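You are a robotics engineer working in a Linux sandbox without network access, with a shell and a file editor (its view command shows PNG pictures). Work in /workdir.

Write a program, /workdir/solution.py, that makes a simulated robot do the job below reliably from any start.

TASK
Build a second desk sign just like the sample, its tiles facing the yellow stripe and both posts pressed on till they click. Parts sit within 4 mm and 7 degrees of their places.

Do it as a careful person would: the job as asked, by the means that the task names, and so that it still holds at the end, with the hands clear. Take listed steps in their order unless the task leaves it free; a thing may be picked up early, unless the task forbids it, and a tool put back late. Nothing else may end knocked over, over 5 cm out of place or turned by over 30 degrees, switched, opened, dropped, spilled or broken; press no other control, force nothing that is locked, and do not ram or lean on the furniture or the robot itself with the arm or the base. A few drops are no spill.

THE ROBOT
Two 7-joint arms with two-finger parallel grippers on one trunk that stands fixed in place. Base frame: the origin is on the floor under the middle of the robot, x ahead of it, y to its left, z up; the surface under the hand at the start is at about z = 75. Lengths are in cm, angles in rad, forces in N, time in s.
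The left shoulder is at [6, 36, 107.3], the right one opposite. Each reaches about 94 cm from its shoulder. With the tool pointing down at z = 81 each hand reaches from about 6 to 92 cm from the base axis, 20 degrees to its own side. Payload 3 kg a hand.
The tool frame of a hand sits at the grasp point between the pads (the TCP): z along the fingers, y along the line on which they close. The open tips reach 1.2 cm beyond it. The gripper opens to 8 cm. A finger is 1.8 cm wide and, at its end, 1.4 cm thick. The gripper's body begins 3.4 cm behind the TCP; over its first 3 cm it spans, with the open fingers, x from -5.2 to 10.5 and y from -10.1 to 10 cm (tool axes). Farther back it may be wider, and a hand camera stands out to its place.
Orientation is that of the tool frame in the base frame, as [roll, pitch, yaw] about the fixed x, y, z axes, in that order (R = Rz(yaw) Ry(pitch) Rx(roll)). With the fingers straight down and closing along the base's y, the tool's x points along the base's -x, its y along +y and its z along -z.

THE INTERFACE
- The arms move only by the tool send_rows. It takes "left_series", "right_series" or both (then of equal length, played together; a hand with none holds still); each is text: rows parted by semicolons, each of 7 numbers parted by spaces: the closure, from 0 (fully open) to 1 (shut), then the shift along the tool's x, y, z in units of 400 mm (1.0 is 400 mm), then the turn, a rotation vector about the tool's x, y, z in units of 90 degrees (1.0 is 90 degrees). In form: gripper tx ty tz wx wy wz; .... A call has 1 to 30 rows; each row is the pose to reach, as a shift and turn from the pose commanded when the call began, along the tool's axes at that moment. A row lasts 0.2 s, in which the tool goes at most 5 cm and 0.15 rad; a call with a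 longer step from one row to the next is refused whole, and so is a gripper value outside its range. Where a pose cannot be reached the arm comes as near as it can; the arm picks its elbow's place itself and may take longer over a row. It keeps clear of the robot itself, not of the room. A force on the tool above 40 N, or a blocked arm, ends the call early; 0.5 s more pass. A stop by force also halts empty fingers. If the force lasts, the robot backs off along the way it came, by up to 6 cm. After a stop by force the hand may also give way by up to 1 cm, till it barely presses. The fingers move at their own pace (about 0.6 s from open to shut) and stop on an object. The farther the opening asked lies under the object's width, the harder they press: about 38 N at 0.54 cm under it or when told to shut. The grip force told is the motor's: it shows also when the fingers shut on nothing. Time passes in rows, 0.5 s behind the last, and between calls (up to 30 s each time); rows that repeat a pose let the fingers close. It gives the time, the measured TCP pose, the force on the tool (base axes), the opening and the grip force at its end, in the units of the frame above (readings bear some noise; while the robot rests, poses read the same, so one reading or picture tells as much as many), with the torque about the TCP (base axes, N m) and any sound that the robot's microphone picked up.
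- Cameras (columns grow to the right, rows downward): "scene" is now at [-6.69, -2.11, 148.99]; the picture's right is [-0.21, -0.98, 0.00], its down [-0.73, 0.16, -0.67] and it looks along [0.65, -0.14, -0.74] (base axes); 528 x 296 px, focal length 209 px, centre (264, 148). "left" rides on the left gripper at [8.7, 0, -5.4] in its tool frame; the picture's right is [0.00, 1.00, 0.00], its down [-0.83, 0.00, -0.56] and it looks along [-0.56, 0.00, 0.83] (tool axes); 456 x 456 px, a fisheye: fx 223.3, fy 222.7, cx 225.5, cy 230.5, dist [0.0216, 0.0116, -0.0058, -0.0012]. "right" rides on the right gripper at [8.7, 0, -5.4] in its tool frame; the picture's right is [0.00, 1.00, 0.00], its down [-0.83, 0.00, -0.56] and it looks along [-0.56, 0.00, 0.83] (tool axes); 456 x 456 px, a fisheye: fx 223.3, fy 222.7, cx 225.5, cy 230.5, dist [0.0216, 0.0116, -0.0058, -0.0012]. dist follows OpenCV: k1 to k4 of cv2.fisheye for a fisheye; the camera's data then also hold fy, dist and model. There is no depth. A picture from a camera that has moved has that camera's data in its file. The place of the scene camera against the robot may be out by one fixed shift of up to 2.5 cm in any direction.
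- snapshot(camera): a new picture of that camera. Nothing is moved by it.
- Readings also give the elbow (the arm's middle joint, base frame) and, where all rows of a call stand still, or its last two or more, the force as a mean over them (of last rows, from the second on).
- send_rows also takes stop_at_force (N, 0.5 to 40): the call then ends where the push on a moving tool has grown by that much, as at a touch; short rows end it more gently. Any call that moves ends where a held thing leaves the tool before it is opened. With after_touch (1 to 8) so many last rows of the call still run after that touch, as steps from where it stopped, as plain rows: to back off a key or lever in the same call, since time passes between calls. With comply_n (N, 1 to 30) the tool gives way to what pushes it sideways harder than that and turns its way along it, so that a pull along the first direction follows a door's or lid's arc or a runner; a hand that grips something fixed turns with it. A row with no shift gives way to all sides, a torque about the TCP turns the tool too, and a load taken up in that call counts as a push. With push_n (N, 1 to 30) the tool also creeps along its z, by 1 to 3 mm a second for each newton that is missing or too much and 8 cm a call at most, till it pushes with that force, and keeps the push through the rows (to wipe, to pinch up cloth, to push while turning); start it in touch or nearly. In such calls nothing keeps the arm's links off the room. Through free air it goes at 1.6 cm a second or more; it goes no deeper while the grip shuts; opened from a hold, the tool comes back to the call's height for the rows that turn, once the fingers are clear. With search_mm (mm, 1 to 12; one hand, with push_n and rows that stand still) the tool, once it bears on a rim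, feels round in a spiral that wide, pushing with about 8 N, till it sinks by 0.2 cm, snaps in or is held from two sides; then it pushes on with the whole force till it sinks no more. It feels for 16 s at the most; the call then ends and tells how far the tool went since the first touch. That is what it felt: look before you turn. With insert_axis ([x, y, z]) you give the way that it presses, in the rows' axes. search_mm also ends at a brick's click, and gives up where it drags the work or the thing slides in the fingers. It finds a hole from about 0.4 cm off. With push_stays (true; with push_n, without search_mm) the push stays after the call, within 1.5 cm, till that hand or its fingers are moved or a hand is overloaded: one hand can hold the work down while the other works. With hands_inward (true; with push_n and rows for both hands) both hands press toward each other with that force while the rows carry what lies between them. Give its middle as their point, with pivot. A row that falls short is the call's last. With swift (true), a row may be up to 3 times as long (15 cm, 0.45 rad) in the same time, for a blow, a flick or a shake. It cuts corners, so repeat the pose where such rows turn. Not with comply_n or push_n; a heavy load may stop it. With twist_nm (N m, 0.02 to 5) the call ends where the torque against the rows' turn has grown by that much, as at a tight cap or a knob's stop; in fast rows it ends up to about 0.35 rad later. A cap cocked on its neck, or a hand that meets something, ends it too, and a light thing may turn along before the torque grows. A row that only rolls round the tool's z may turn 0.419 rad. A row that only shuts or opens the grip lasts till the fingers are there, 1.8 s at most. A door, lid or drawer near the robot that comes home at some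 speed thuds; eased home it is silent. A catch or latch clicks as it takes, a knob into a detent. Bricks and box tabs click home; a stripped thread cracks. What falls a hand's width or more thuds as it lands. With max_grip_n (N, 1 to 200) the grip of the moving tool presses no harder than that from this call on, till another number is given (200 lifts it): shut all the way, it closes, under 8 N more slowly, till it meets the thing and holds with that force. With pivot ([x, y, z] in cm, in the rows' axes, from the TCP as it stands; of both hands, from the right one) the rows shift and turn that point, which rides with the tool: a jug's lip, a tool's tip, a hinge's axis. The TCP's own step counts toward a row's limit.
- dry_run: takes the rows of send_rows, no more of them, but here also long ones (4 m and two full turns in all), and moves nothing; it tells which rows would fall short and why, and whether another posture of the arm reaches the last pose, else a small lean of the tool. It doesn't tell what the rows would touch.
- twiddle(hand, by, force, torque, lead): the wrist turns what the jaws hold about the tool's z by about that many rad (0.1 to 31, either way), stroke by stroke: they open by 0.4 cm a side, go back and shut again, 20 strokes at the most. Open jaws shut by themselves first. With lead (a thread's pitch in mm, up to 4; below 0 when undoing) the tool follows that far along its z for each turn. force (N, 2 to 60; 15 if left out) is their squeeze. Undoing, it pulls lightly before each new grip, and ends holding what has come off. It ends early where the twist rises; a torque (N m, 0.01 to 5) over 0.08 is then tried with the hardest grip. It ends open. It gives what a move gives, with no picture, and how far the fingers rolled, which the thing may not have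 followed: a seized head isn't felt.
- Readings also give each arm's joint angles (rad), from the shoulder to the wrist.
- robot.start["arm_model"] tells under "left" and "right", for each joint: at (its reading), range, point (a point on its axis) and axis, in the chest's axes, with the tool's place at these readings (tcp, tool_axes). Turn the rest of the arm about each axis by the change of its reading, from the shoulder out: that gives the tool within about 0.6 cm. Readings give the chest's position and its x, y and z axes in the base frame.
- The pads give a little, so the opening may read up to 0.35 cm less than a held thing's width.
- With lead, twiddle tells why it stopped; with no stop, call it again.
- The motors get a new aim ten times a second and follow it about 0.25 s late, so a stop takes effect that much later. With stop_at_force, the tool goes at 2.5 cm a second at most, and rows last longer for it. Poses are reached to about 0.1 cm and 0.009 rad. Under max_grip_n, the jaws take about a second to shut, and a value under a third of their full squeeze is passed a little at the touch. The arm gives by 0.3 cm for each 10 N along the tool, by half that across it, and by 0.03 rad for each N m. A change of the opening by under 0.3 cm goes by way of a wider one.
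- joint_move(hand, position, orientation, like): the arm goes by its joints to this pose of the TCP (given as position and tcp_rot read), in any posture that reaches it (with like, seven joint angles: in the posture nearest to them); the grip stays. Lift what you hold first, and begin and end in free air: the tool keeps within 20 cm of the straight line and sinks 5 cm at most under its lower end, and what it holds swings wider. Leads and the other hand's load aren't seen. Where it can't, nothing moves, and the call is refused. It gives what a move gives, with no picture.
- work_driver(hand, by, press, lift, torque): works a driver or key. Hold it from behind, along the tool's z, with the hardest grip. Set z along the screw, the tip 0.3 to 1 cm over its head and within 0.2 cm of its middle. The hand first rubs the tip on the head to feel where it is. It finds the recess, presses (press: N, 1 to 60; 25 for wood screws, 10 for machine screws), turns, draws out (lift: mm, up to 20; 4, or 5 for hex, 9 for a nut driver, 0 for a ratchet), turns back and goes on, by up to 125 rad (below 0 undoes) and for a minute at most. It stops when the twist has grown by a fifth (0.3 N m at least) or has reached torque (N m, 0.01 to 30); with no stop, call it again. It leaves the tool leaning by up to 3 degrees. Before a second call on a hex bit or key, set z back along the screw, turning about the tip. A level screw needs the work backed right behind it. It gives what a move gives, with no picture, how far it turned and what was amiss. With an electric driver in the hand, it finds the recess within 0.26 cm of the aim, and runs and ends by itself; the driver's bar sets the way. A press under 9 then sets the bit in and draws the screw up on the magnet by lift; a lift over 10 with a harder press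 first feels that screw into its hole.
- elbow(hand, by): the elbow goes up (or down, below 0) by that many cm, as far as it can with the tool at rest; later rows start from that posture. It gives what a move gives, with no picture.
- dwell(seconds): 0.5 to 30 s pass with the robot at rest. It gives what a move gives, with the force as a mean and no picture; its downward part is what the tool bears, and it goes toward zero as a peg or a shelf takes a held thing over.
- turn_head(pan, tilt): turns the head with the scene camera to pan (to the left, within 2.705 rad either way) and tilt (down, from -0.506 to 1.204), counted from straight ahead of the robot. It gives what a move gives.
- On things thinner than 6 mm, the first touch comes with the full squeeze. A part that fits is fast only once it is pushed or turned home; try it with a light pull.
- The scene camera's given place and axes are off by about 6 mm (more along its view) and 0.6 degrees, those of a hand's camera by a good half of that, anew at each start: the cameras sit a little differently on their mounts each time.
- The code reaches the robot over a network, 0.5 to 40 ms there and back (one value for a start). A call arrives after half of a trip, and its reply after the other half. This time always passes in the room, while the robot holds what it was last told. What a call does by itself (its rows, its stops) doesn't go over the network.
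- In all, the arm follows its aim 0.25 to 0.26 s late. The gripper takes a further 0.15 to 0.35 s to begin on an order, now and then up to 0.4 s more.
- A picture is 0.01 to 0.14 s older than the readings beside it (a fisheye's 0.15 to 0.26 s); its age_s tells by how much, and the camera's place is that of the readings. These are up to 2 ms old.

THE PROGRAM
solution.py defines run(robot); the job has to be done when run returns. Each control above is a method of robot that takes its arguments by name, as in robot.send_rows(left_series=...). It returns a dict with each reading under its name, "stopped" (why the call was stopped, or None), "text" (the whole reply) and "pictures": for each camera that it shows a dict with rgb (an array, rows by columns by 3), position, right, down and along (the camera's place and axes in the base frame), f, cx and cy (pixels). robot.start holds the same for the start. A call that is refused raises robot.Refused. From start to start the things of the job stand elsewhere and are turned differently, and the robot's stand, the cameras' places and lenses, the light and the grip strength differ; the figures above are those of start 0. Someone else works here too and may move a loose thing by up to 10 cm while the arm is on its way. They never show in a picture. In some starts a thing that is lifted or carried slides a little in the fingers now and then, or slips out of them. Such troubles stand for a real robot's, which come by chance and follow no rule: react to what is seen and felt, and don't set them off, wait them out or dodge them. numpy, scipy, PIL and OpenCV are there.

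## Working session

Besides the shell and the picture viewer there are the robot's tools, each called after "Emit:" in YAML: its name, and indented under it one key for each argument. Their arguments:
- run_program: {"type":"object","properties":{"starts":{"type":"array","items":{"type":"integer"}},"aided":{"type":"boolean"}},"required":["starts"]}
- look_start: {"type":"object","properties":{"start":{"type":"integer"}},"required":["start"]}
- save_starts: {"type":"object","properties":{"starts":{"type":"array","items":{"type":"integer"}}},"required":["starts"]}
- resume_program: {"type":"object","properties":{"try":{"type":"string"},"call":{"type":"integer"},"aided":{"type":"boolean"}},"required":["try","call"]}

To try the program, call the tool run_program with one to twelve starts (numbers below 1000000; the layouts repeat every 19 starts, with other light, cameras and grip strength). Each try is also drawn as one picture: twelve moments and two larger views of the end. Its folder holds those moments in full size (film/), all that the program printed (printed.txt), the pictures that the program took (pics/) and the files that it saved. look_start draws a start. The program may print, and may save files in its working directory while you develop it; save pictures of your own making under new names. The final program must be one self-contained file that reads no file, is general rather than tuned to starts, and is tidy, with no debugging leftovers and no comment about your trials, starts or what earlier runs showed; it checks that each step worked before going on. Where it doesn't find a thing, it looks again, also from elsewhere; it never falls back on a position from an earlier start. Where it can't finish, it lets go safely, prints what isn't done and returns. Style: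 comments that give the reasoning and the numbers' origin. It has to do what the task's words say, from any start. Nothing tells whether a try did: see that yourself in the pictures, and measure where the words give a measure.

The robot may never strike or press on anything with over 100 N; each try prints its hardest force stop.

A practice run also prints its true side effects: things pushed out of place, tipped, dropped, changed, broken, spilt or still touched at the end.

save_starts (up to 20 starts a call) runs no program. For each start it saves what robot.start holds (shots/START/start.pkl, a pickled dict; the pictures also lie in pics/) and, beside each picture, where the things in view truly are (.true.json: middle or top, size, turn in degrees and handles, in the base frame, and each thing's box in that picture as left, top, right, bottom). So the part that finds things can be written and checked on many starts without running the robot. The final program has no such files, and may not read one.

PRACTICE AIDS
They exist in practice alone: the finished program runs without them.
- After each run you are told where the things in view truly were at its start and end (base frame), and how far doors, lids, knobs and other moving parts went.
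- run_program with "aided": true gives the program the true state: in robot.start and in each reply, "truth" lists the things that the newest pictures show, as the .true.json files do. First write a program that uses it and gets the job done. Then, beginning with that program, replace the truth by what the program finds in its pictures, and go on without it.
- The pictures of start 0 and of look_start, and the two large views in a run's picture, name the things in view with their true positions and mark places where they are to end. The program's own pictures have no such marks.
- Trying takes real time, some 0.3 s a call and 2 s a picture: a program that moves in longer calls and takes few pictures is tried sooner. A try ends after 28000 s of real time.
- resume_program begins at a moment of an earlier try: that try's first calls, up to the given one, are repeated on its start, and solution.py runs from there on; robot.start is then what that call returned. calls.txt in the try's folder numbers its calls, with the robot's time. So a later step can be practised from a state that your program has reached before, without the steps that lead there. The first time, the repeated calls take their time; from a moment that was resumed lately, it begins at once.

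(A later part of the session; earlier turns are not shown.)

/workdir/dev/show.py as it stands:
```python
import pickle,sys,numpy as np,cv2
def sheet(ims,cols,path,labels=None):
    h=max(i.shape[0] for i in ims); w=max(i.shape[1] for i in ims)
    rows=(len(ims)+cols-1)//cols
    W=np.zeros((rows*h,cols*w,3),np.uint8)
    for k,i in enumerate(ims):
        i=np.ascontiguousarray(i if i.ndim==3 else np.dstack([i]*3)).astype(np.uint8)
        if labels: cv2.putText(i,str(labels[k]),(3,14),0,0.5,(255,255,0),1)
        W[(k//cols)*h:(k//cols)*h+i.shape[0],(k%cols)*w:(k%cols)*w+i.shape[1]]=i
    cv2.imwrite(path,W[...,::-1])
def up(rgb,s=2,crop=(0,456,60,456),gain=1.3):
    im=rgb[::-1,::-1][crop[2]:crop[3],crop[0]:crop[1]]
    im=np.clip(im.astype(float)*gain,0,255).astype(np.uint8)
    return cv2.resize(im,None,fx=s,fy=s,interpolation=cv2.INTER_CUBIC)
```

```bash
cd /workdir/dev; cat m7_job.py
```

```text
# --------------------------------------------------------------------------
# The job
# --------------------------------------------------------------------------

# Where the parts sit in the foot's frame, measured on the sample.
SEATS = {"left post": [-STUD_X, 0, SEATED], "right post": [STUD_X, 0, SEATED], "rail": [0, 0, 6.55],
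         **{f"tile {i + 1}": [x, 0, SEATED] for i, x in enumerate(PLACES)}}
# Outer tiles first: only the last tile then has to enter a gap of its own width.
TILE_ORDER = ("tile 1", "tile 4", "tile 2", "tile 3")
ALL_ROUND = 0.15 * np.array([(0, 0), (1, 0), (-1, 0), (0, 1), (0, -1), (1.5, 1.5), (-1.5, -1.5), (1.5, -1.5), (-1.5, 1.5)])
ROUNDS = 10


def end_offset(view, part):
    """How much farther down than expected the lower end of a held post or tile shows (cm)."""
    eye, half = part.pose.into(view.camera.p), HALF[part.kind]
    near = half[0] * (unit(eye * FLAT) if part.kind == "post" else np.sign(eye[0]) * EX)
    beyond = np.arange(-0.8, 3, 0.02)
    dark = view.sample(view.shades["dark"], part.pose.out(near - (half[2] + beyond)[:, None] * EZ))[0]
    ends = np.flatnonzero(dark < 0.6 * dark[:10].mean())
    return beyond[ends[0]] if len(ends) and dark[:10].mean() > 0.4 else np.inf


class Job(Bench):
    def __init__(self, robot):
        super().__init__(robot)
        self.prints = []    # for each tile of the holder: its seat's name or None, and its print
        self.calibrated = set()

    def lying_about(self, kind):
        return [part for part in self.loose if part.kind == kind]

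    # ---- Finding everything ----

    def overview(self, again):
        """Four pictures from high up with each hand; from other places each time."""
        views, jitter = [], np.random.default_rng(again)
        for hand in self.hands:
            self.park(hand)
        for hand in self.hands:
            for x, y, yaw in ((56, 30, 0), (74, 28, 0.5), (74, 6, -0.3), (56, 5, -0.9)):
                off = jitter.uniform(-1, 1, 3) * (again > 0)
                stance = hand.within_reach(Stance([x + 6 * off[0], y * hand.side + 5 * off[1], HIGH], yaw * hand.side + 0.7 * off[2], 0.25))
                if stance:
                    hand.closure = 0.0
                    hand.move(stance)
                    views.append(hand.look())
            self.park(hand)
        return views

    def find_feet(self, views):
        feet = find_stripes(views)
        if self.sample is None:
            # The sample is the foot with tiles in it: they look 0.45 dark or more, desk 0.1.
            full = [pose for pose in feet if tiles_stand_in(views, pose) > 0.28]
            empty = [pose for pose in feet if pose not in full]
            if not full or not empty:
                raise Trouble("the sample and the foot are not both in sight")
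            self.sample, self.foot = Part("sample", full[0]), Part("foot", empty[0])
        elif len(feet) == 2:
            self.sample.pose, self.foot.pose = sorted(feet, key=lambda pose: gap(pose.p, self.sample.pose.p))

    def calibrate(self, hand):
        """The camera sits up to 7 mm off its nominal place. Four views of the stripe from all
        round tell by how much, as they have to agree on one place for it."""
        foot, views = self.foot.pose, []
        azimuth = bearing(foot.p - hand.shoulder)
        for yaw, pitch, ahead in ((1.3, 0, 3), (0, -0.35, -3), (-1.3, 0, 3), (-2.7, 0.2, 4)):
            yaw = azimuth + yaw * hand.side
            views += self.look_from(hand, [Stance(foot.out(14 * EZ) + ahead * heading(yaw), yaw, pitch)])
        hand.camera_fix = np.zeros(6)
        pose = fit(views, foot, stripe_outlines, LEVEL_FREEDOM, (14, 10, 7, 5, 3, 2, 1.5), hand)
        if len(views) < 3 or min(support([view], pose, stripe_outlines) for view in views) < 0.4:
            hand.camera_fix = np.zeros(6)
            raise Trouble(f"the {hand.name} camera's views of the foot do not agree")
        self.foot.pose = pose
        self.calibrated.add(hand)
        return views

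    def find_loose(self, views):
        sample, foot = self.sample.pose, self.foot.pose
        taken = [foot.out(part.pose.p) for part in self.mounted.values()]

        def allowed(xy):
            points = np.dstack([xy, np.zeros(xy.shape[:2])])
            beside_sample = (np.abs(sample.into(points)[..., :2]) > [12, 3.2]).any(-1)
            return np.all([beside_sample, xy[..., 1] > sample.p[1] - 16]
                          + [np.linalg.norm(xy - p[:2], axis=-1) > 1.6 for p in taken], axis=0)

        def off_foot(xy):
            return allowed(xy) & (np.abs(foot.into(np.dstack([xy, np.zeros(xy.shape[:2])]))[..., :2]) > [10, 2]).any(-1)

        def missing(kind):
            return sum(kind in name and name not in self.mounted for name in SEATS)

        low, high = (32, -50), (sample.p[0] + 8, 52)
        posts = find_dark_parts(views, "post", RESTS["post"], low, high, allowed) if missing("post") else []
        posts = [post for post in posts if post.score > 0.45][:missing("post")]
        for post in posts:
            if not post.upright:
                pin_up(views, post)
        # At first the tiles stand in the holder; later their number is known, and one may have fallen.
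        if self.prints:
            tiles = find_dark_parts(views, "tile", RESTS["tile"], low, high, allowed)[:len(self.prints) - 4 + missing("tile")]
        else:
            tiles = [tile for tile in find_dark_parts(views, "tile", IN_HOLDER, low, high, allowed) if tile.score > 0.4]
        rails = find_rails(views, low, high, off_foot)[:1] if missing("rail") else []
        self.loose = posts + tiles + [rail for rail in rails if rail.score > 0.45]

    def look_at_tiles(self, far_side):
        """Face the tiles that stand in the holder, from two distances."""
        tiles = [tile for tile in self.lying_about("tile") if tile.upright]
        if not tiles:
            return []
        middle = np.median([tile.pose.p for tile in tiles], axis=0)
        hand = self.nearest_hand(middle)
        facing = np.angle(np.sum([np.exp(2j * tile.pose.yaw) for tile in tiles])) / 2 + np.pi / 2
        facing += np.pi * ((heading(facing) @ (middle - hand.shoulder) < 0) != far_side)
        views = self.look_from(hand, [Stance(middle + 10 * EZ + d * heading(facing), facing) for d in (-7, 1)])
        for tile in tiles:
            tile.refine(views + self.views)
        return views

    def read_sample(self, again):
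        """Learn which tile goes where by comparing their print with the sample's."""
        views = self.look_at_tiles(False)
        sample = self.sample.pose
        hand, jitter = self.nearest_hand(sample.p), np.random.default_rng(again)
        shown = self.look_from(hand, [Stance(sample.out([x, -9, 13] + jitter.uniform(-2, 2, 3) * (again > 0)),
                                             sample.yaw + np.pi / 2 + x / 25, -0.15) for x in (-5, 0, 5)])
        self.sample.pose = fit(shown, sample, stripe_outlines, LEVEL_FREEDOM)
        tiles = self.lying_about("tile")
        matches = match_tiles(views + shown, self.sample.pose, tiles)
        if min(score for _, score in matches) < 0.8:
            views += self.look_at_tiles(True)
            matches = match_tiles(views + shown, self.sample.pose, tiles)
        if min(score for _, score in matches) < 0.8:
            raise Trouble("not every tile of the sample has its like in the holder")
        for tile in tiles:
            tile.seat = next((f"tile {i + 1}" for i, (match, _) in enumerate(matches) if match is tile), None)
            if tile.seat is None:
                tile.pose = max((tile.pose, tile.pose * HALF_TURNS[1]), key=lambda pose: np.std(faces(views, pose) or [0]))
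            self.prints.append((tile.seat, faces(views, tile.pose)))

    def recognise_tiles(self):
        """Name the tiles by the prints that were learnt. One whose print doesn't show, as after
        a fall, gets the name that is left over."""
        views = self.look_at_tiles(False) + self.views
        tiles, prints = self.lying_about("tile"), [item for item in self.prints if item[0] not in self.mounted]
        found = [[facing_front(views, tile.pose, print_) for _, print_ in prints] for tile in tiles]
        # Where tiles are missing, an unreadable one is more likely a wanted one than a spare.
        scores = np.array([[max(score, 0.6 + 0.01 * bool(seat)) for (score, _), (seat, _) in zip(row, prints)] for row in found])
        for i, j in zip(*linear_sum_assignment(-scores.reshape(len(tiles), len(prints)))):
            tiles[i].seat, tiles[i].pose = prints[j][0], found[i][j][1]

    def survey(self, again):
        self.views = self.overview(again)
        self.find_feet(self.views)
        if len(self.calibrated) < 2:
            self.room = Room(self.views, self.sample.pose, [self.sample, self.foot])
            for hand in self.hands[::-1]:
                self.views += self.calibrate(hand)
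        else:
            hand = self.nearest_hand(self.foot.pose.p)
            self.views += self.look_at_foot(hand, bearing(self.foot.pose.p - hand.shoulder))
        self.find_loose(self.views)
        self.room = Room(self.views, self.sample.pose, self.parts())
        if self.prints:
            self.recognise_tiles()
        elif len(self.lying_about("tile")) < 4:
            raise Trouble("fewer than four tiles are in sight")
        else:
            self.read_sample(again)

    # ---- Getting parts ready ----

    def examine(self, hand, part, stance):
        """Inspect a part and find out which way round it is."""
        views = self.inspect(hand, part, stance)
        if part.kind == "post" and not part.upright:
            pin_up(views, part)
        elif part.kind == "tile":
            found = {seat: facing_front(views, part.pose, print_) for seat, print_ in self.prints}
            score, pose = found[part.seat]
            if score > 0.6:
                part.pose = pose
            elif part.upright:
                raise Trouble("a tile does not bear the print that it should")
        elif part.kind == "rail":
            # The groove is to be on the -z side; it makes bands of 0.06 or more, a plain face 0.02.
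            top, bottom = (groove_evidence(views, part.pose * flip) for flip in HALF_TURNS[::3])
            if (0.035 if top is None else top) > (0.035 if bottom is None else bottom):
                part.pose = part.pose * HALF_TURNS[3]

    def plan_shift(self, part, relief, suits):
        """A move of a part, resting as it does, to a bare place that suits."""
        targets = list(itertools.islice((spot for spot in self.spots(part, part.pose.R, relief) if suits(spot[1])), 24))
        return best_move(self.hands, relief, grips_from_above(part), targets)

    def plan_raising(self, part, relief, spots):
        """A quarter turn that brings a post's pin or a tile's top up, or nearer to up."""
        R = part.pose.R
        rises = [R[:, 2]] if abs(R[2, 2]) < 0.7 else [R[:, 0], -R[:, 0]]
        return cheapest(best_move(self.hands, relief, grips_to_raise(part, rise), spots(stood_up(part, rise))) for rise in rises)

    def plan_roll(self, rail, relief):
        """Shut fingers press on the rail's leading edge and draw it over, groove first. Their
        outer side, 1.4 cm from the TCP, overlaps the top face by 5.5 mm."""
        R, moves = rail.pose.R, []
        for way in [-R[:, 2]] if abs(R[2, 2]) < 0.7 else [R[:, 1], -R[:, 1]]:
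            way = unit(way * FLAT)
            wide, high = np.abs(np.array([way, EZ]) @ R) @ HALF["rail"]
            rolled = Pose(rail.pose.p + 2 * way, R)
            if rail.bottom < DESK + 0.4 and relief.lift(rolled.out(BULK["rail"]) * FLAT + DESK * EZ, 1) <= 0:
                grips = [Grip(rail, Stance(rail.pose.out(x * EX) + (wide + 0.85) * way + (high + 1.2) * EZ, bearing(way) + flip),
                              0, abs(x) / 2, 0) for x in (0, -3, 3) for flip in (-np.pi / 2, np.pi / 2)]
                for grip in grips:
                    grip.held = grip.stance.inverse() * rail.pose
                moves.append(best_move(self.hands, relief, grips, [(0, rolled)], "roll", 1))
        return cheapest(moves)

    def roll(self, move):
        hand, rail, stance = move.hand, move.grip.part, move.grip.stance
        way = unit(move.target.p - rail.pose.p)
        hand.closure = 1.0
        self.travel(hand, stance)
        hand.settle(stance.moved(0.8 * EZ))
        if not hand.move(stance.moved(-0.5 * EZ), pace=0.1, guard=2):
            raise Trouble("the fingers missed the rail")
        # The fingers follow the edge's arc and keep about 4 N on it, by 1.2 mm of the arm's give.
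        hand.play([hand.stance.moved(on * way - (0.12 + down) * EZ)
                   for on, down in ((0, 0), (0.4, 0), (0.8, 0), (1.2, 0.12), (1.5, 0.4), (1.7, 0.6))])
        hand.shift(3 * EZ + way, pace=1.0)
        R = turn(np.pi / 2 * np.cross(EZ, way)) @ rail.pose.R
        rail.pose = Pose(rail.pose.p * FLAT + 0.9 * way + (DESK + np.abs(R[2]) @ HALF["rail"]) * EZ, R)

    def plan_mounting(self, part, name, relief, foot):
        # A post is round, and the rail fits either way.
        ways = {"post": 12, "rail": 2, "tile": 1}[part.kind]
        seats = [(0, foot * Pose.level(SEATS[name], 2 * np.pi * k / ways)) for k in range(ways)]
        # Lopsided or steep grips are good enough for moving a part, but not for fitting it.
        grips = [grip for grip in grips_from_above(part) if grip.cost < 4.5 and abs(grip.stance.pitch) < 0.4]
        return best_move(self.hands, relief, grips, seats, "mount")

    def plan(self, part, name, later=None):
        """The next move that brings a part nearer to its seat: into it, or upright, or else to
        a place from where that can be done. `later` is the relief when it will be mounted."""
        relief = self.relief(part)

        def onward(part, spots):
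            if part.upright:
                return self.plan_mounting(part, name, later or relief, self.foot.pose)
            if np.abs(part.pose.R[2]).max() > 0.97:
                return self.plan_roll(part, relief) if part.kind == "rail" else self.plan_raising(part, relief, spots)

        def suits(pose):
            move = onward(Part(part.kind, pose), lambda R: [(0, Pose(pose.p * FLAT + (DESK + 2.2) * EZ, R))])
            return move and move.cost < 6

        return onward(part, lambda R: self.spots(part, R, relief)) or self.plan_shift(part, relief, suits)

    def get_ready(self, part, name, later=None):
        """Handle a part till it can go straight to its seat. Returns that move, if there is one."""
        for _ in range(7):
            move = self.plan(part, name, later)
            if move is None or later and move.how == "mount":
                return move
            self.examine(move.hand, part, move.grip.stance)
            move = self.plan(part, name, later)
            if move is None or move.how == "mount":
                return move
            if move.how == "roll":
                self.roll(move)
            else:
                self.pick(move)
                self.put_down(move.hand, move.target)

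    def place_foot(self):
        """Before building begins, bring the foot to where the tiles can be put into it."""
        relief, tiles = self.relief(self.foot), [tile for tile in self.lying_about("tile") if tile.seat and tile.upright]

        def suits(pose, limit=4.5):
            moves = (self.plan_mounting(tile, tile.seat, relief, pose) for tile in tiles)
            return all(move and move.cost < limit for move in moves)

        move = None if self.mounted or suits(self.foot.pose, 6) else self.plan_shift(self.foot, relief, suits)
        if move:
            self.inspect(move.hand, self.foot, move.grip.stance)
            move = best_move(self.hands, relief, grips_from_above(self.foot), [(0, move.target)]) or move
            self.pick(move)
            self.put_down(move.hand, move.target)
            self.look_at_foot(move.hand, move.hand.stance.facing)

    # ---- Mounting ----

    def check_load(self, hand, view):
        """Measure where the part sits in the fingers, and make sure that it hasn't slid."""
        grip = hand.load
        part = copy.copy(grip.part)
        part.pose = view.tool * grip.held
        if part.kind == "rail":
            pose = fit([view], part.pose, part.outlines, [0.4, 0.05, 0.3, 0.003, 0.03, 0.005], (12, 8, 5, 3, 2))
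            slid = support([view], pose, part.outlines) < 0.5 or np.abs(pose.p - part.pose.p).max() > 0.7
        else:
            # Its height in the fingers is known from where it stood, so a small offset is one sideways.
            offset, ray = end_offset(view, part), view.camera.p - part.pose.out(-HALF[part.kind][2] * EZ)
            slid, ray = abs(offset) > 0.35, ray - HALF[part.kind][0] * unit(ray * FLAT)
            pose = Pose(part.pose.p + min(offset, 1) * ray * FLAT / ray[2], part.pose.R)
        if slid:
            raise Trouble(f"the {part.kind} has slid in the fingers")
        grip.held = view.tool.inverse() * pose

    def enter(self, hand, goal, entry, nudges):
        """Lower the load past `entry`, the height above its seat at which it could land on a rim.
        Where it does, try the next of the nudges, which are along the foot's x and y."""
        for x, y in nudges:
            aim = goal.moved(self.foot.pose.R @ [x, y, 0])
            # The arm strays by a millimetre as it sets off, so it is corrected on the way down.
            for above in (0.9, 0.5, 0.2):
                hand.move(aim.moved((entry + above) * EZ))
                hand.anchor()
            self.free_force = hand.force()
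            hand.move(aim.moved((entry - 0.4) * EZ), pace=0.1, guard=3)
            if hand.stance.p[2] < goal.p[2] + entry - 0.13:
                return aim
            hand.shift(0.9 * EZ, pace=0.5)
        raise Trouble("the part does not find the way into its seat")

    def work_in(self, hand, goal, limit):
        """Push the load down to the goal's height, with `limit` N at most, giving way to all that
        presses it sideways. Returns whether it came to bear on something there."""
        stuck = 0
        while stuck < 4:
            push, above = hand.force() - self.free_force, hand.measured().p[2] - goal.p[2]
            if above < (0.25 if push[2] > limit else -0.45):
                hand.shift(0.03 * max(push[2] - 2, 0) * EZ)
                return push[2] > limit
            stuck += push[2] > limit
            # The arm gives 0.15 mm for each newton across the tool and 0.3 mm along it.
            sideways = 0.022 * push * FLAT * (np.linalg.norm(push * FLAT) > 1.2)
            hand.play([hand.stance.moved(sideways - 0.14 * (push[2] <= limit) * EZ)] * 3)
        raise Trouble("the part jams on the way into its seat")

    def mount(self, part, name):
        move = self.get_ready(part, name)
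        if move is None:
            raise Trouble(f"there is no way to bring the part for '{name}' to its seat")
        hand, seat = move.hand, self.foot.pose.inverse() * move.target
        self.pick(move)
        stance = move.grip.stance_for(move.target)
        self.check_load(hand, self.look_at_foot(hand, stance.facing, min(0, stance.pitch))[-1])
        goal = move.grip.stance_for(self.foot.pose * seat)
        if part.kind == "tile":
            self.insert_tile(hand, name, goal)
        else:
            self.travel(hand, goal)
            hand.sounds.clear()
            # A stud is 1 cm long; the pins stand 1.8 cm above the rail's seat.
            self.enter(hand, goal, 1.0 if part.kind == "post" else 1.8, ALL_ROUND)
            if not self.work_in(hand, goal, 12):
                raise Trouble(f"the {part.kind} met nothing at its seat")
            if part.kind == "post" and "snap" not in " ".join(hand.sounds):
                raise Trouble("the post did not click")
        self.let_go(hand)
        self.loose.remove(part)
        self.confirm(hand, name, part, seat)

    def insert_tile(self, hand, name, goal):
        """The slot's ends and the other tiles have square corners. So a tile enters with 5 mm to
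        spare and then slides up to its outer neighbour; the last one aims at the gap's middle."""
        i, along = int(name[-1]) - 1, self.foot.pose.R[:, 0]
        x = {other: part.pose.p[0] for other, part in self.mounted.items()}
        if name == TILE_ORDER[-1]:
            slide, start = 0, (x["tile 2"] + x["tile 4"]) / 2
        else:
            # It slides half a millimetre too far, which the pads take up, so as to leave no gap.
            slide = 0.5 * np.sign(PLACES[i])
            start = (x["tile 1"] + 4.35 if name == "tile 2" else 6.83 * np.sign(PLACES[i])) - slide
        goal = goal.moved((start - PLACES[i]) * along)
        self.travel(hand, goal)
        if not slide:
            goal = self.enter(hand, goal, 5.6, [(0.13 * k, 0) for k in (0, 1, -1, 2, -2, 3, -3)])
            hand.move(goal.moved(2.2 * EZ), pace=0.4, guard=4)
        self.enter(hand, goal, 1.0, [(0, 0.17 * k) for k in (0, -1, 1, -2, 2)])
        if slide:
            self.work_in(hand, goal.moved(0.7 * EZ), 12)
            hand.shift((slide - (hand.measured().p - goal.p) @ along) * along, pace=0.15)
        if not self.work_in(hand, goal, 8):
            raise Trouble("the tile met nothing at its seat")

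    def confirm(self, hand, name, part, seat):
        """Look whether the part sits in its seat, and note just where."""
        views = self.look_at_foot(hand, hand.stance.facing, min(0, hand.stance.pitch))
        part.pose = fit(views, self.foot.pose * seat, part.outlines, [0.3, 0.05, 0.05, 0.02, 0.02, 0.02], (5, 3, 2, 1.5))
        if part.kind == "rail":
            there = support(views, part.pose, part.outlines) > 0.4
        else:
            there = np.nanmean(mean_over(views, lambda view: view.black, part.pose.out(CORE[part.kind]))) > 0.7
        part.pose = self.foot.pose.inverse() * part.pose
        if not there or np.linalg.norm(part.pose.p - seat.p) > 0.4:
            raise Trouble(f"'{name}' is not in its place")
        self.mounted[name] = part

    def build(self):
        self.place_foot()
        for rail in self.lying_about("rail"):
            # Get the rail ready while no sign stands in the hand's way yet; the posts will be gone.
            sign = [Part(kind, self.foot.pose * Pose(SEATS[name])) for name in SEATS for kind in HALF if kind in name]
            self.get_ready(rail, "rail", self.room.relief([self.sample, *self.lying_about("tile"), *sign[:2], *sign[3:]]))
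        for name in ("left post", "right post", *TILE_ORDER, "rail"):
            if name not in self.mounted:
                parts = [part for part in self.loose if part.kind in name and (part.kind != "tile" or part.seat == name)]
                if not parts:
                    raise Trouble(f"the part for '{name}' is not in sight")
                self.mount(min(parts, key=lambda part: gap(part.pose.p, self.foot.pose.out(SEATS[name]))), name)

    def free_hands(self):
        """Set down what a hand holds, on a bare place near it, and withdraw both hands."""
        for hand in self.hands:
            if hand.load:
                grip, relief = hand.load, self.relief()
                self.cross(hand, hand.stance)
                grip.stance, grip.part.pose = hand.stance, hand.stance * grip.held
                move = best_move([hand], relief, [grip], self.spots(grip.part, grip.part.pose.R, relief))
                self.put_down(hand, move.target if move else grip.origin)
            elif hand.stance.p[2] < DESK + 12:
                hand.move(hand.stance.at_height(DESK + 12), pace=2)
        for hand in self.hands:
            self.park(hand)


def run(robot):
    job = Job(robot)
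    for again in range(ROUNDS + 1):
        try:
            job.free_hands()
            if again == ROUNDS:
                break
            job.survey(again)
            job.build()
            job.free_hands()
            break
        except (Trouble, robot.Refused) as trouble:
            print(f"Looking again: {trouble}.")
    left = [name for name in SEATS if name not in job.mounted]
    print("Not done: " + ", ".join(left) + "." if left else "The sign is built.")
```

```bash
cd /workdir/dev; cat dbg.py; cat lg.sh; cat data.py; cat ed.py; ls .. ; ls ../runs 2>/dev/null | tail -20
```

```text
# ---- debug wrapper (dev only) ----
import pickle, time as _time, traceback as _tb, functools as _ft
_run = run
def run(robot):
    np.set_printoptions(precision=2, suppress=True, linewidth=200)
    out = open('out.txt', 'w'); log = []; track = []; truth = {}; depth = [0]; now = [0.0]; jobs = []; stack = []
    def P(*a): print('%6.1f' % now[0], '  ' * depth[0], *a, file=out); out.flush()
    globals()['P'] = P
    class R2:
        start = robot.start; Refused = robot.Refused
        def __getattr__(s, k):
            def f(**kw):
                r = getattr(robot, k)(**kw); now[0] = r.get('time_s', now[0])
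                for t in r.get('truth', []):
                    if t['name'] != 'sign post': truth[t['name']] = [t]
                ps = [t for t in r.get('truth', []) if t['name'] == 'sign post']
                if ps: truth['sign post'] = ps
                track.append((k, stack[-1] if stack else '', {a: b for a, b in r.items() if a not in ('pictures', 'text')}))
                if k == 'snapshot': s.pic = r['pictures'][kw['camera']]
                if r.get('stopped') or r.get('heard'):
                    n = 'left' if 'left_series' in kw else 'right'
                    P('  * call', len(track), 'stop:', str(r.get('stopped'))[:50], 'heard:', r.get('heard'), np.array(r[n + '_position']), 'F', np.array(r[n + '_contact_force']))
                return r
            return f
    rb = R2()
    def show(v):
        if isinstance(v, Hand): return v.name
        if isinstance(v, Part): return '%s%s@%s y%.0f up%s s%.2f' % (v.kind, '[%s]' % v.seat if v.seat else '', v.pose.p, np.degrees(v.pose.yaw), v.pose.R[2], v.score)
        if isinstance(v, Stance): return 'S%s y%.0f p%.2f' % (v.p, np.degrees(v.facing), v.pitch)
        if isinstance(v, Pose): return 'P%s y%.1f' % (v.p, np.degrees(v.yaw))
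        if isinstance(v, Move): return 'Move(%s %s %s w%.1f o%.1f -> %s c%.1f)' % (v.how, v.hand.name, show(v.grip.stance), v.grip.width, v.grip.opening, show(v.grip.stance_for(v.target)), v.cost)
        if isinstance(v, (str, bool, int)): return str(v)
        if isinstance(v, float): return '%.2f' % v
        if isinstance(v, list) and v and isinstance(v[0], tuple) and isinstance(v[0][0], Part): return str([round(float(b), 2) for a, b in v])
        return '.'
    def trace(owner, name, post=None, quiet=False):
        f = owner[name] if isinstance(owner, dict) else getattr(owner, name)
        def g(*a, **k):
            if not quiet: P(name, *[show(v) for v in a if show(v) != '.'])
            depth[0] += 1; stack.append(name); t = _time.process_time()
            try: r = f(*a, **k)
            except Trouble as e:
                if not getattr(e, 'told', 0): P('!! TROUBLE', e); e.told = 1
                raise
            finally: depth[0] -= 1; stack.pop()
            if post: P('  =', name, post(r, *a), 'cpu%.0f' % (_time.process_time() - t))
            return r
        if isinstance(owner, dict): owner[name] = g
        else: setattr(owner, name, g)
    look = Hand.look
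    def look2(h):
        v = look(h); log.append(dict(tag='/'.join(stack), hand=h.name, raw=rb.pic['rgb'], tool=(v.tool.p, v.tool.R), opening=h.read('opening'), truth=pickle.loads(pickle.dumps(truth)), call=len(track), t=now[0], fix=h.camera_fix.copy())); return v
    Hand.look = look2
    trace(Job, 'survey', lambda r, j, a: '\n' + '\n'.join('         ' + show(p) for p in j.parts()))
    trace(Job, 'calibrate', lambda r, j, h: '%s %s %s' % (h.camera_fix * [1, 1, 1, 57, 57, 57], show(j.foot.pose), np.array([support([v], j.foot.pose, stripe_outlines) for v in r])), True)
    trace(Job, 'examine', lambda r, j, h, p, s: show(p), True)
    trace(Job, 'locate_foot', lambda r, j, v: show(j.foot.pose), True)
    trace(Job, 'pick', lambda r, j, m: 'opening %.2f' % m.hand.read('opening'))
    trace(Job, 'enter', lambda r, j, h, g, *a: 'miss %s' % (j.foot.pose.R.T @ (h.measured().p - g.p)))
    def steps(r, j, h, g, *a):
        T = list(itertools.takewhile(lambda t: t[1] == 'work_in', track[::-1]))[::-1]; R = j.foot.pose.R
        return '%s miss %s ' % (r, R.T @ (h.measured().p - g.p)) + ' '.join('%.2f(%.0f %.0f %.0f)' % (t[2][h.name + '_position'][2] - g.p[2], *(R.T @ (t[2][h.name + '_contact_force'] - j.free_force))) for t in T)
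    trace(Job, 'work_in', steps, True)
    trace(Job, 'confirm', lambda r, j, h, n, p, s: show(p), True)
    trace(Job, 'check_load', lambda r, j, h, v: show(h.load.held), True)
    trace(globals(), 'end_offset', lambda r, *a: '%.2f' % r, True)
    trace(globals(), 'match_tiles', lambda r, *a: show(r), True)
    for n in ('mount', 'roll', 'put_down', 'free_hands', 'place_foot'): trace(Job, n)
    for n in ('overview', 'look_at_tiles', 'read_sample', 'inspect', 'look_at_foot', 'descend'): trace(Job, n, None, True)
    if 'STRESS' in globals(): STRESS(rb, P)
    try: _run(rb)
    except Exception:
        P(_tb.format_exc()); print('EXCEPTION', _tb.format_exc()[-300:])
    P('end; calls', len(track), 'pictures', len(log), 'cpu %.0f' % _time.process_time())
    pickle.dump(log, open('log.pkl', 'wb')); pickle.dump(track, open('track.pkl', 'wb'))
#!/bin/bash
# lg.sh RUN FROM TO [pattern to drop]: compact trace between robot times
awk -v a=$2 -v b=$3 '{if ($1+0>0) t=$1+0; if (t>=a && t<=b) print}' /workdir/runs/$1*/out.txt | grep -v "${4:-zzzz}" | sed -E 's/ cpu[0-9]+//; s/ +/ /g; s/stop: stopped in row [0-9]+ \((left|right) hand\): the/stop/; s/heard: None//; s/\[ /[/g; s/ \]/]/g; s/force on.*t[ol]* \[/F [/' | cut -c1-${W:-210}
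import pickle,sys,glob,time,os
sys.path.insert(0,'/workdir/dev')
from show import *
def src(*mods): return ''.join(open(f).read() for m in mods for f in glob.glob('/workdir/dev/m%d_*.py'%m))
RUNS={}
for d in sorted(glob.glob('/workdir/runs/01[012]_start*')):
    n=int(d.split('start')[1])
    if n!=19: RUNS[n%19]=d
START=pickle.load(open('/workdir/shots/0/start.pkl','rb'))
LENS={k:START['pictures']['left'][k] for k in('f','fy','cx','cy','dist')}
class FakeHand:
    def __init__(s,name): s.name=name; s.camera_fix=np.zeros(6)
    def measured(s): return s.pose
    def read(s,k): return s.opening
def load(G,k,tags=None):
    log=pickle.load(open((RUNS[k] if isinstance(k,int) else k)+'/log.pkl','rb')); H={n:FakeHand(n) for n in('left','right')}; V=[]
    for l in log:
        if tags and not any(l['tag'].startswith(t) for t in tags): continue
        h=H[l['hand']]; h.pose=G['Pose'](*l['tool']); h.opening=l['opening']
        v=G['View'](dict(LENS,rgb=l['raw']),h); v.tag=l['tag']; v.truth=l['truth']; V.append(v)
    return V,H
np.set_printoptions(precision=2,suppress=True,linewidth=180)
def TP(v,name,i=0):
    t=v.truth[name][i]; return Pose.level(t['centre'],np.radians(t['yaw']))
def loadc(k,tags=None):
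    V,H=load(globals(),k,tags); c=pickle.load(open('/workdir/dev/cal.pkl','rb'))[k]
    for n in H: H[n].camera_fix=c[n]
    return V
def overlay(v,items,centre,half=60,s=4):
    c=v.project(centre).round().astype(int); im=np.clip(np.pad(v.rgb,((200,200),(200,200),(0,0)))*170,0,255).astype(np.uint8)
    c=np.clip(c,-100,550); im=cv2.resize(im[c[1]+200-half:c[1]+200+half,c[0]+200-half:c[0]+200+half],None,fx=s,fy=s,interpolation=cv2.INTER_CUBIC)
    for pose,outl,col in items:
        for o in outl(pose.into(v.camera.p)):
            for u in (v.project(pose.out(o.points))-c+half+.5)*s-.5: cv2.circle(im,tuple(int(round(a)) for a in u),1,col,-1)
    return im
def sample_pose(k):
    T=pickle.load(open(RUNS[k]+'/log.pkl','rb'))[-1]['truth']; t=T['sample sign'][0]; return Pose.level([*t['centre'][:2],75],np.radians(t['yaw']))
def true_parts(k,V):
    T=V[7]; f=TP(T,'sign foot'); foot=Part('foot',Pose(f.p-[0,0,1.5],f.R)); r=T.truth['top rail'][0]
    rail=Rail(TP(T,'top rail')*Pose([0,0,0],turn(np.pi/2*EX*(r['tilt']>80)))).refine(V); posts=[]
    for t in T.truth['sign post']:
        c=np.array(t['centre'])
        if t['tilt']<5: posts.append(Part('post',Pose(c-[0,0,.9])))
        else: p=find_dark_parts(V,'post',LYING_POST,c-4,c+4)[0]; pin_up(V,p); posts.append(p)
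    tiles=[Part('tile',TP(T,n)) for n in ('number two tile','number four tile','number eight tile','arrow tile','number three tile','number six tile') if n in T.truth]
    return foot,Part('sample',sample_pose(k)),rail,posts,tiles
def sub(f,a,b):
    s=open(f).read(); assert s.count(a)==1,(f,a[:60],s.count(a)); open(f,'w').write(s.replace(a,b))
def between(f,a,b,new):
    s=open(f).read(); assert s.count(a)==1,(f,a,s.count(a)); i=s.index(a); j=s.index(b,i+1) if b else len(s); open(f,'w').write(s[:i]+new+s[j:])
dev
pics
runs
shots
solution.py
start0
011_start29
012_start30
012_start31
012_start32
012_start33
012_start34
012_start35
012_start36
012_start37
012_start38
013_start57
013_start60
013_start61
013_start66
014_start58
014_start59
014_start64
014_start65
014_start67
014_start70
```

```bash
cd /workdir/dev; W=190 ./lg.sh 014_start67 0 9999 'locate_foot\|^ *tile\|^ *post\|^ *sample\|^ *foot' | head -90; echo ------; W=190 ./lg.sh 014_start70 0 9999 'locate_foot\|^ *tile\|^ *post\|^ *sample\|^ *foot' | grep -i "match\|TROUBLE\|File\|Error" | head -30
```

```text
 0.0 free_hands
 6.4 survey 0
 55.6 = calibrate [0.1 -0.01 0.19 -0.4 0.12 -0.04] P[79.62 6.1 75.] y-136.6 [1. 1. 1. 1.]
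 82.6 = calibrate [0.09 -0.28 -0.38 -0.03 -0.02 0.15] P[79.62 6.11 75.] y-137.0 [1. 1. 1. 1.]
 122.2 = match_tiles [0.0, 0.98, 0.99, 0.98]
 138.5 = match_tiles [0.0, 0.98, 0.98, 0.98]
 138.5 !! TROUBLE not every tile of the sample has its like in the holder
 138.5 free_hands
 147.0 survey 1
 219.1 = match_tiles [0.6, 0.0, 0.0, 0.0]
 238.2 = match_tiles [0.92, 0.0, 0.0, 0.0]
 238.2 !! TROUBLE not every tile of the sample has its like in the holder
 238.2 free_hands
 246.9 survey 2
 312.9 = match_tiles [0.0, 0.98, 0.97, 0.97]
 328.2 = match_tiles [0.0, 0.98, 0.97, 0.99]
 328.2 !! TROUBLE not every tile of the sample has its like in the holder
 328.2 free_hands
 337.1 survey 3
 402.7 = match_tiles [0.0, 0.98, 0.98, 0.99]
 417.6 = match_tiles [0.0, 0.98, 0.98, 0.98]
 417.6 !! TROUBLE not every tile of the sample has its like in the holder
 417.6 free_hands
 426.4 survey 4
 490.5 !! TROUBLE the right arm was stopped: right hand out of reach, approached as far as the arm can
 490.5 free_hands
 496.8 survey 5
 565.8 = match_tiles [0.0, 0.99, 0.98, 0.98]
 580.7 = match_tiles [0.0, 0.99, 0.98, 0.98]
 580.7 !! TROUBLE not every tile of the sample has its like in the holder
 580.7 free_hands
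 589.2 survey 6
 660.1 = match_tiles [0.98, 0.98, 0.99, 0.98]
 660.1 = survey 
 rail@[66.51 -13.67 76.82] y166 up[-0.01 0. 1.] s0.92
 660.1 place_foot
 660.1 mount post@[88.2 -13.05 76.8] y-3 up[0. 0. 1.] s0.85 left post
 676.0 = examine post@[88.3 -12.92 76.8] y-3 up[0. 0. 1.] s0.90
 676.0 pick Move(put right S[88.3 -12.92 77.8] y15 p-0.33 w1.6 o3.4 -> S[60. 2.5 77.8] y15 p-0.33 c3.8)
 695.8 = pick opening 1.51
 695.8 put_down right P[60. 2.5 76.8] y-2.7
 705.8 * call 307 stop force on the t  [60.11 2.55 77.84] F [0.3 0. 0.]
 724.6 = examine post@[60.07 2.53 76.8] y-25 up[0. 0. 1.] s0.75
 724.6 pick Move(mount left S[60.07 2.53 77.8] y165 p0.33 w1.6 o3.4 -> S[86.79 12.78 79.8] y-187 p0.33 c2.0)
 744.6 = pick opening 1.54
 749.3 = end_offset 0.08
 749.3 = check_load P[-0.26 0. 0.92] y11.0
 751.3 enter left S[86.76 12.83 79.76] y-186 p0.33 1.00
 756.3 = enter miss [0.02 -0.08 0.62]
 761.8 * call 340 stop: None heard: snap [86.72 12.92 79.82] F [1.1 2.4 4.8]
 767.3 = work_in True miss [-0.04 -0.08 0.06] 0.47(-0 -0 0) 0.36(-1 -0 -0) 0.16(-0 -0 0) 0.14(0 -1 2) 0.06(-3 -1 5) 0.06(2 -5 6) 0.06(-2 0 8) 0.06(-1 -0 10) 0.06(2 -6 13) 0.06(0 -2 6)
 775.4 = confirm post@[-9.86 -0.03 3.8] y120 up[0.01 0. 1.] s0.75
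 775.4 mount post@[71.91 -31.84 76.8] y6 up[0. 0. 1.] s0.66 right post
 793.4 = examine post@[72. -31.83 76.8] y1 up[0. 0. 1.] s0.95
 793.4 pick Move(mount right S[72. -31.83 77.8] y15 p0.00 w1.6 o3.4 -> S[72.34 -0.71 79.8] y-2 p0.00 c0.1)
 809.5 = pick opening 1.55
 816.0 = end_offset 0.20
 816.0 = check_load P[0.21 0. 1.] y-165.6
 818.0 enter right S[72.57 -0.71 79.8] y-2 p-0.00 1.00
 823.4 * call 381 stop force on the to  [72.57 -0.64 80.59] F [-0.7 -0.5 0.1]
 823.4 = enter miss [-0.05 -0.06 0.79]
 831.1 * call 388 stop: None heard: snap [72.48 -0.7 79.79] F [-0.8 -0.2 3.4]
 836.6 = work_in True miss [0.06 -0.07 -0.01] 0.78(3 -2 1) 0.51(1 -0 -0) 0.39(-1 -0 0) 0.25(1 -1 -1) 0.12(-0 -1 -1) 0.10(0 0 2) -0.01(1 -1 3) -0.01(4 -2 6) -0.01(4 -1 10) -0.01(-1 1 10) -0.0
 844.0 = confirm post@[9.84 0.1 3.8] y120 up[-0. 0. 1.] s0.95
 844.0 mount tile[tile 1]@[72.41 25.63 79.] y-80 up[0. 0. 1.] s0.84 tile 1
 857.9 = examine tile[tile 1]@[72.3 25.75 79.] y-80 up[0. 0. 1.] s0.64
 857.9 pick Move(mount left S[72.3 25.75 80.4] y-80 p0.33 w0.8 o2.6 -> S[84.51 10.67 80.2] y-137 p0.33 c5.0)
 872.2 = pick opening 0.77
 878.3 = end_offset -0.06
 878.3 = check_load P[-0.45 -0. 1.4] y-180.0
 881.4 enter left S[84.12 10.37 80.27] y-137 p0.33 1.00
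 887.0 = enter miss [-0.01 0.05 0.73]
 891.4 = work_in False miss [0.01 -0.02 -0.47] -0.01(1 -2 4) -0.35(0 -0 0) -0.47(0 -0 -0) -0.47(0 -1 0)
 902.3 = work_in True miss [-0.43 -0.03 -0.03] 0.13(-0 -1 -1) -0.01(1 -1 0) -0.03(0 -2 4) -0.03(2 -2 5) -0.03(-1 -1 5) -0.03(1 -1 8) -0.03(-0 -1 12) -0.03(1 1 6)
 910.4 = confirm tile[tile 1]@[-6.74 -0.03 3.77] y0 up[-0. 0.02 1.] s0.64
 910.4 mount tile[tile 4]@[78.08 40.21 79.] y-82 up[0. 0. 1.] s0.81 tile 4
 917.4 = examine tile[tile 4]@[77.99 40.23 79.] y-78 up[0. 0. 1.] s0.52
 917.4 pick Move(mount left S[77.99 40.23 80.4] y-78 p0.17 w0.8 o2.6 -> S[74.61 1.48 80.2] y-137 p0.17 c0.8)
 931.4 = pick opening 0.75
 939.1 = end_offset 0.22
 939.1 = check_load P[-0.08 0. 1.37] y-180.0
 941.7 enter left S[74.83 1.62 80.16] y-137 p0.17 1.00
 947.1 = enter miss [0.04 0.02 0.57]
 951.5 = work_in False miss [0.03 -0.01 -0.5] -0.24(-0 -0 0) -0.41(-0 1 0) -0.50(-1 3 0) -0.50(-1 2 1)
 960.0 = work_in True miss [0.27 0.03 0.05] 0.17(-1 2 2) 0.06(-1 -0 3) 0.05(-2 -3 6) 0.04(-1 -0 8) 0.04(-1 -1 11) 0.05(-1 1 6)
 968.0 = confirm tile[tile 4]@[6.74 -0.03 3.78] y0 up[0. 0.01 1.] s0.52
 968.0 mount tile[tile 2]@[79.31 33.69 79.] y-76 up[0. 0. 1.] s0.77 tile 2
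 975.2 = examine tile[tile 2]@[79.23 33.76 79.] y-81 up[0. 0. 1.] s0.70
 975.2 pick Move(mount left S[79.23 33.76 80.4] y-81 p0.17 w0.8 o2.6 -> S[81.2 7.55 80.2] y-137 p0.17 c3.5)
 987.9 = pick opening 0.77
------
 123.4 = match_tiles [0.79, 0.99, 0.99, 0.98]
 139.1 = match_tiles [0.79, 0.99, 0.99, 0.99]
 139.1 !! TROUBLE not every tile of the sample has its like in the holder
 216.2 = match_tiles [0.97, 0.98, 0.99, 0.98]
 File "solution.py", line 1756, in run
 File "solution.py", line 1677, in run
 File "solution.py", line 1652, in build
 File "solution.py", line 1726, in g
 File "solution.py", line 1582, in mount
 File "solution.py", line 1505, in get_ready
 File "solution.py", line 1726, in g
 File "solution.py", line 1416, in examine
 File "solution.py", line 1726, in g
 File "solution.py", line 1149, in inspect
 File "solution.py", line 635, in find_dark_parts
ValueError: setting an array element with a sequence. The requested array has an inhomogeneous shape after 1 dimensions. The detected shape was (25,) + inhomogeneous part.
```

```bash
cd /workdir/dev; cat show.py; cat tplan.py; cat ls_truth.py; python ls_truth.py 2>&1 | head -50
```

```text
import pickle,sys,numpy as np,cv2
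def sheet(ims,cols,path,labels=None):
    h=max(i.shape[0] for i in ims); w=max(i.shape[1] for i in ims)
    rows=(len(ims)+cols-1)//cols
    W=np.zeros((rows*h,cols*w,3),np.uint8)
    for k,i in enumerate(ims):
        i=np.ascontiguousarray(i if i.ndim==3 else np.dstack([i]*3)).astype(np.uint8)
        if labels: cv2.putText(i,str(labels[k]),(3,14),0,0.5,(255,255,0),1)
        W[(k//cols)*h:(k//cols)*h+i.shape[0],(k%cols)*w:(k%cols)*w+i.shape[1]]=i
    cv2.imwrite(path,W[...,::-1])
def up(rgb,s=2,crop=(0,456,60,456),gain=1.3):
    im=rgb[::-1,::-1][crop[2]:crop[3],crop[0]:crop[1]]
    im=np.clip(im.astype(float)*gain,0,255).astype(np.uint8)
    return cv2.resize(im,None,fx=s,fy=s,interpolation=cv2.INTER_CUBIC)
exec(open('/workdir/dev/data.py').read()); exec(src(1,2,3,4,5,6,7))
LYING_POST=RESTS['post'][2:]
class RB: start=START
def job_for(k):
    V=loadc(k,['survey','cal']); foot,sample,rail,posts,tiles=true_parts(k,V); j=Job(RB)
    j.foot,j.sample,j.loose=foot,sample,posts+tiles+[rail]
    for i,t in enumerate(tiles[:4]): t.seat='tile %d'%(i+1)
    j.room=Room(V,sample.pose,j.parts()); return j
def sh(m): return 'None' if not m else '%s %s %s p%.2f off%.0f c%.1f'%(m.grip.part.kind,m.how,m.hand.name[0],m.grip.stance.pitch,gap(m.grip.stance.p,m.grip.part.pose.p),m.cost)
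if __name__=='__main__':
  for k in map(int,sys.argv[1:]):
    j=job_for(k); t=time.time(); o=[]
    j.examine=j.inspect=j.look_at_foot=lambda *a:None
    def pick(m): o.append(sh(m)); m.grip.part.pose=m.target
    j.pick=pick; j.put_down=lambda *a:None
    def roll(m):
        o.append(sh(m)); r=m.grip.part; way=unit(m.target.p-r.pose.p); r.pose=Pose(r.pose.p*FLAT+.9*way+75.8*EZ,turn(np.pi/2*np.cross(EZ,way))@r.pose.R)
    j.roll=roll
    def mount(p,n):
        m=j.get_ready(p,n)
        if not m or m.cost>4.5: o.append(n+': '+sh(m))
        j.loose.remove(p); j.mounted[n]=Part(p.kind,Pose(SEATS[n]))
    j.mount=mount; j.build()
    print(k,' | '.join(o),'%.0fs'%(time.time()-t),flush=True)
import json,pickle,glob
for s in range(19):
    th={}
    for c in ['scene','right','left']:
        for t in json.load(open(f'shots/{s}/pics/000_{c}.true.json'))['things']:
            th[(t['name'],tuple(t['centre']))]=t
    d=pickle.load(open(f'shots/{s}/start.pkl','rb'))
    print('==',s,d['left_position'],d['left_tcp_rot'],d['right_position'],d['right_tcp_rot'],d['chest position'],d.get('head pan, tilt'))
    for k in sorted(th):
        t=th[k]
        print('   ',t['name'],t['centre'],t.get('size'),t.get('yaw'),t.get('tilt'))
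Traceback (most recent call last):
  File "/workdir/dev/ls_truth.py", line 5, in <module>
    for t in json.load(open(f'shots/{s}/pics/000_{c}.true.json'))['things']:
                       ~~~~^^^^^^^^^^^^^^^^^^^^^^^^^^^^^^^^^^^^^
FileNotFoundError: [Errno 2] No such file or directory: 'shots/0/pics/000_scene.true.json'
```

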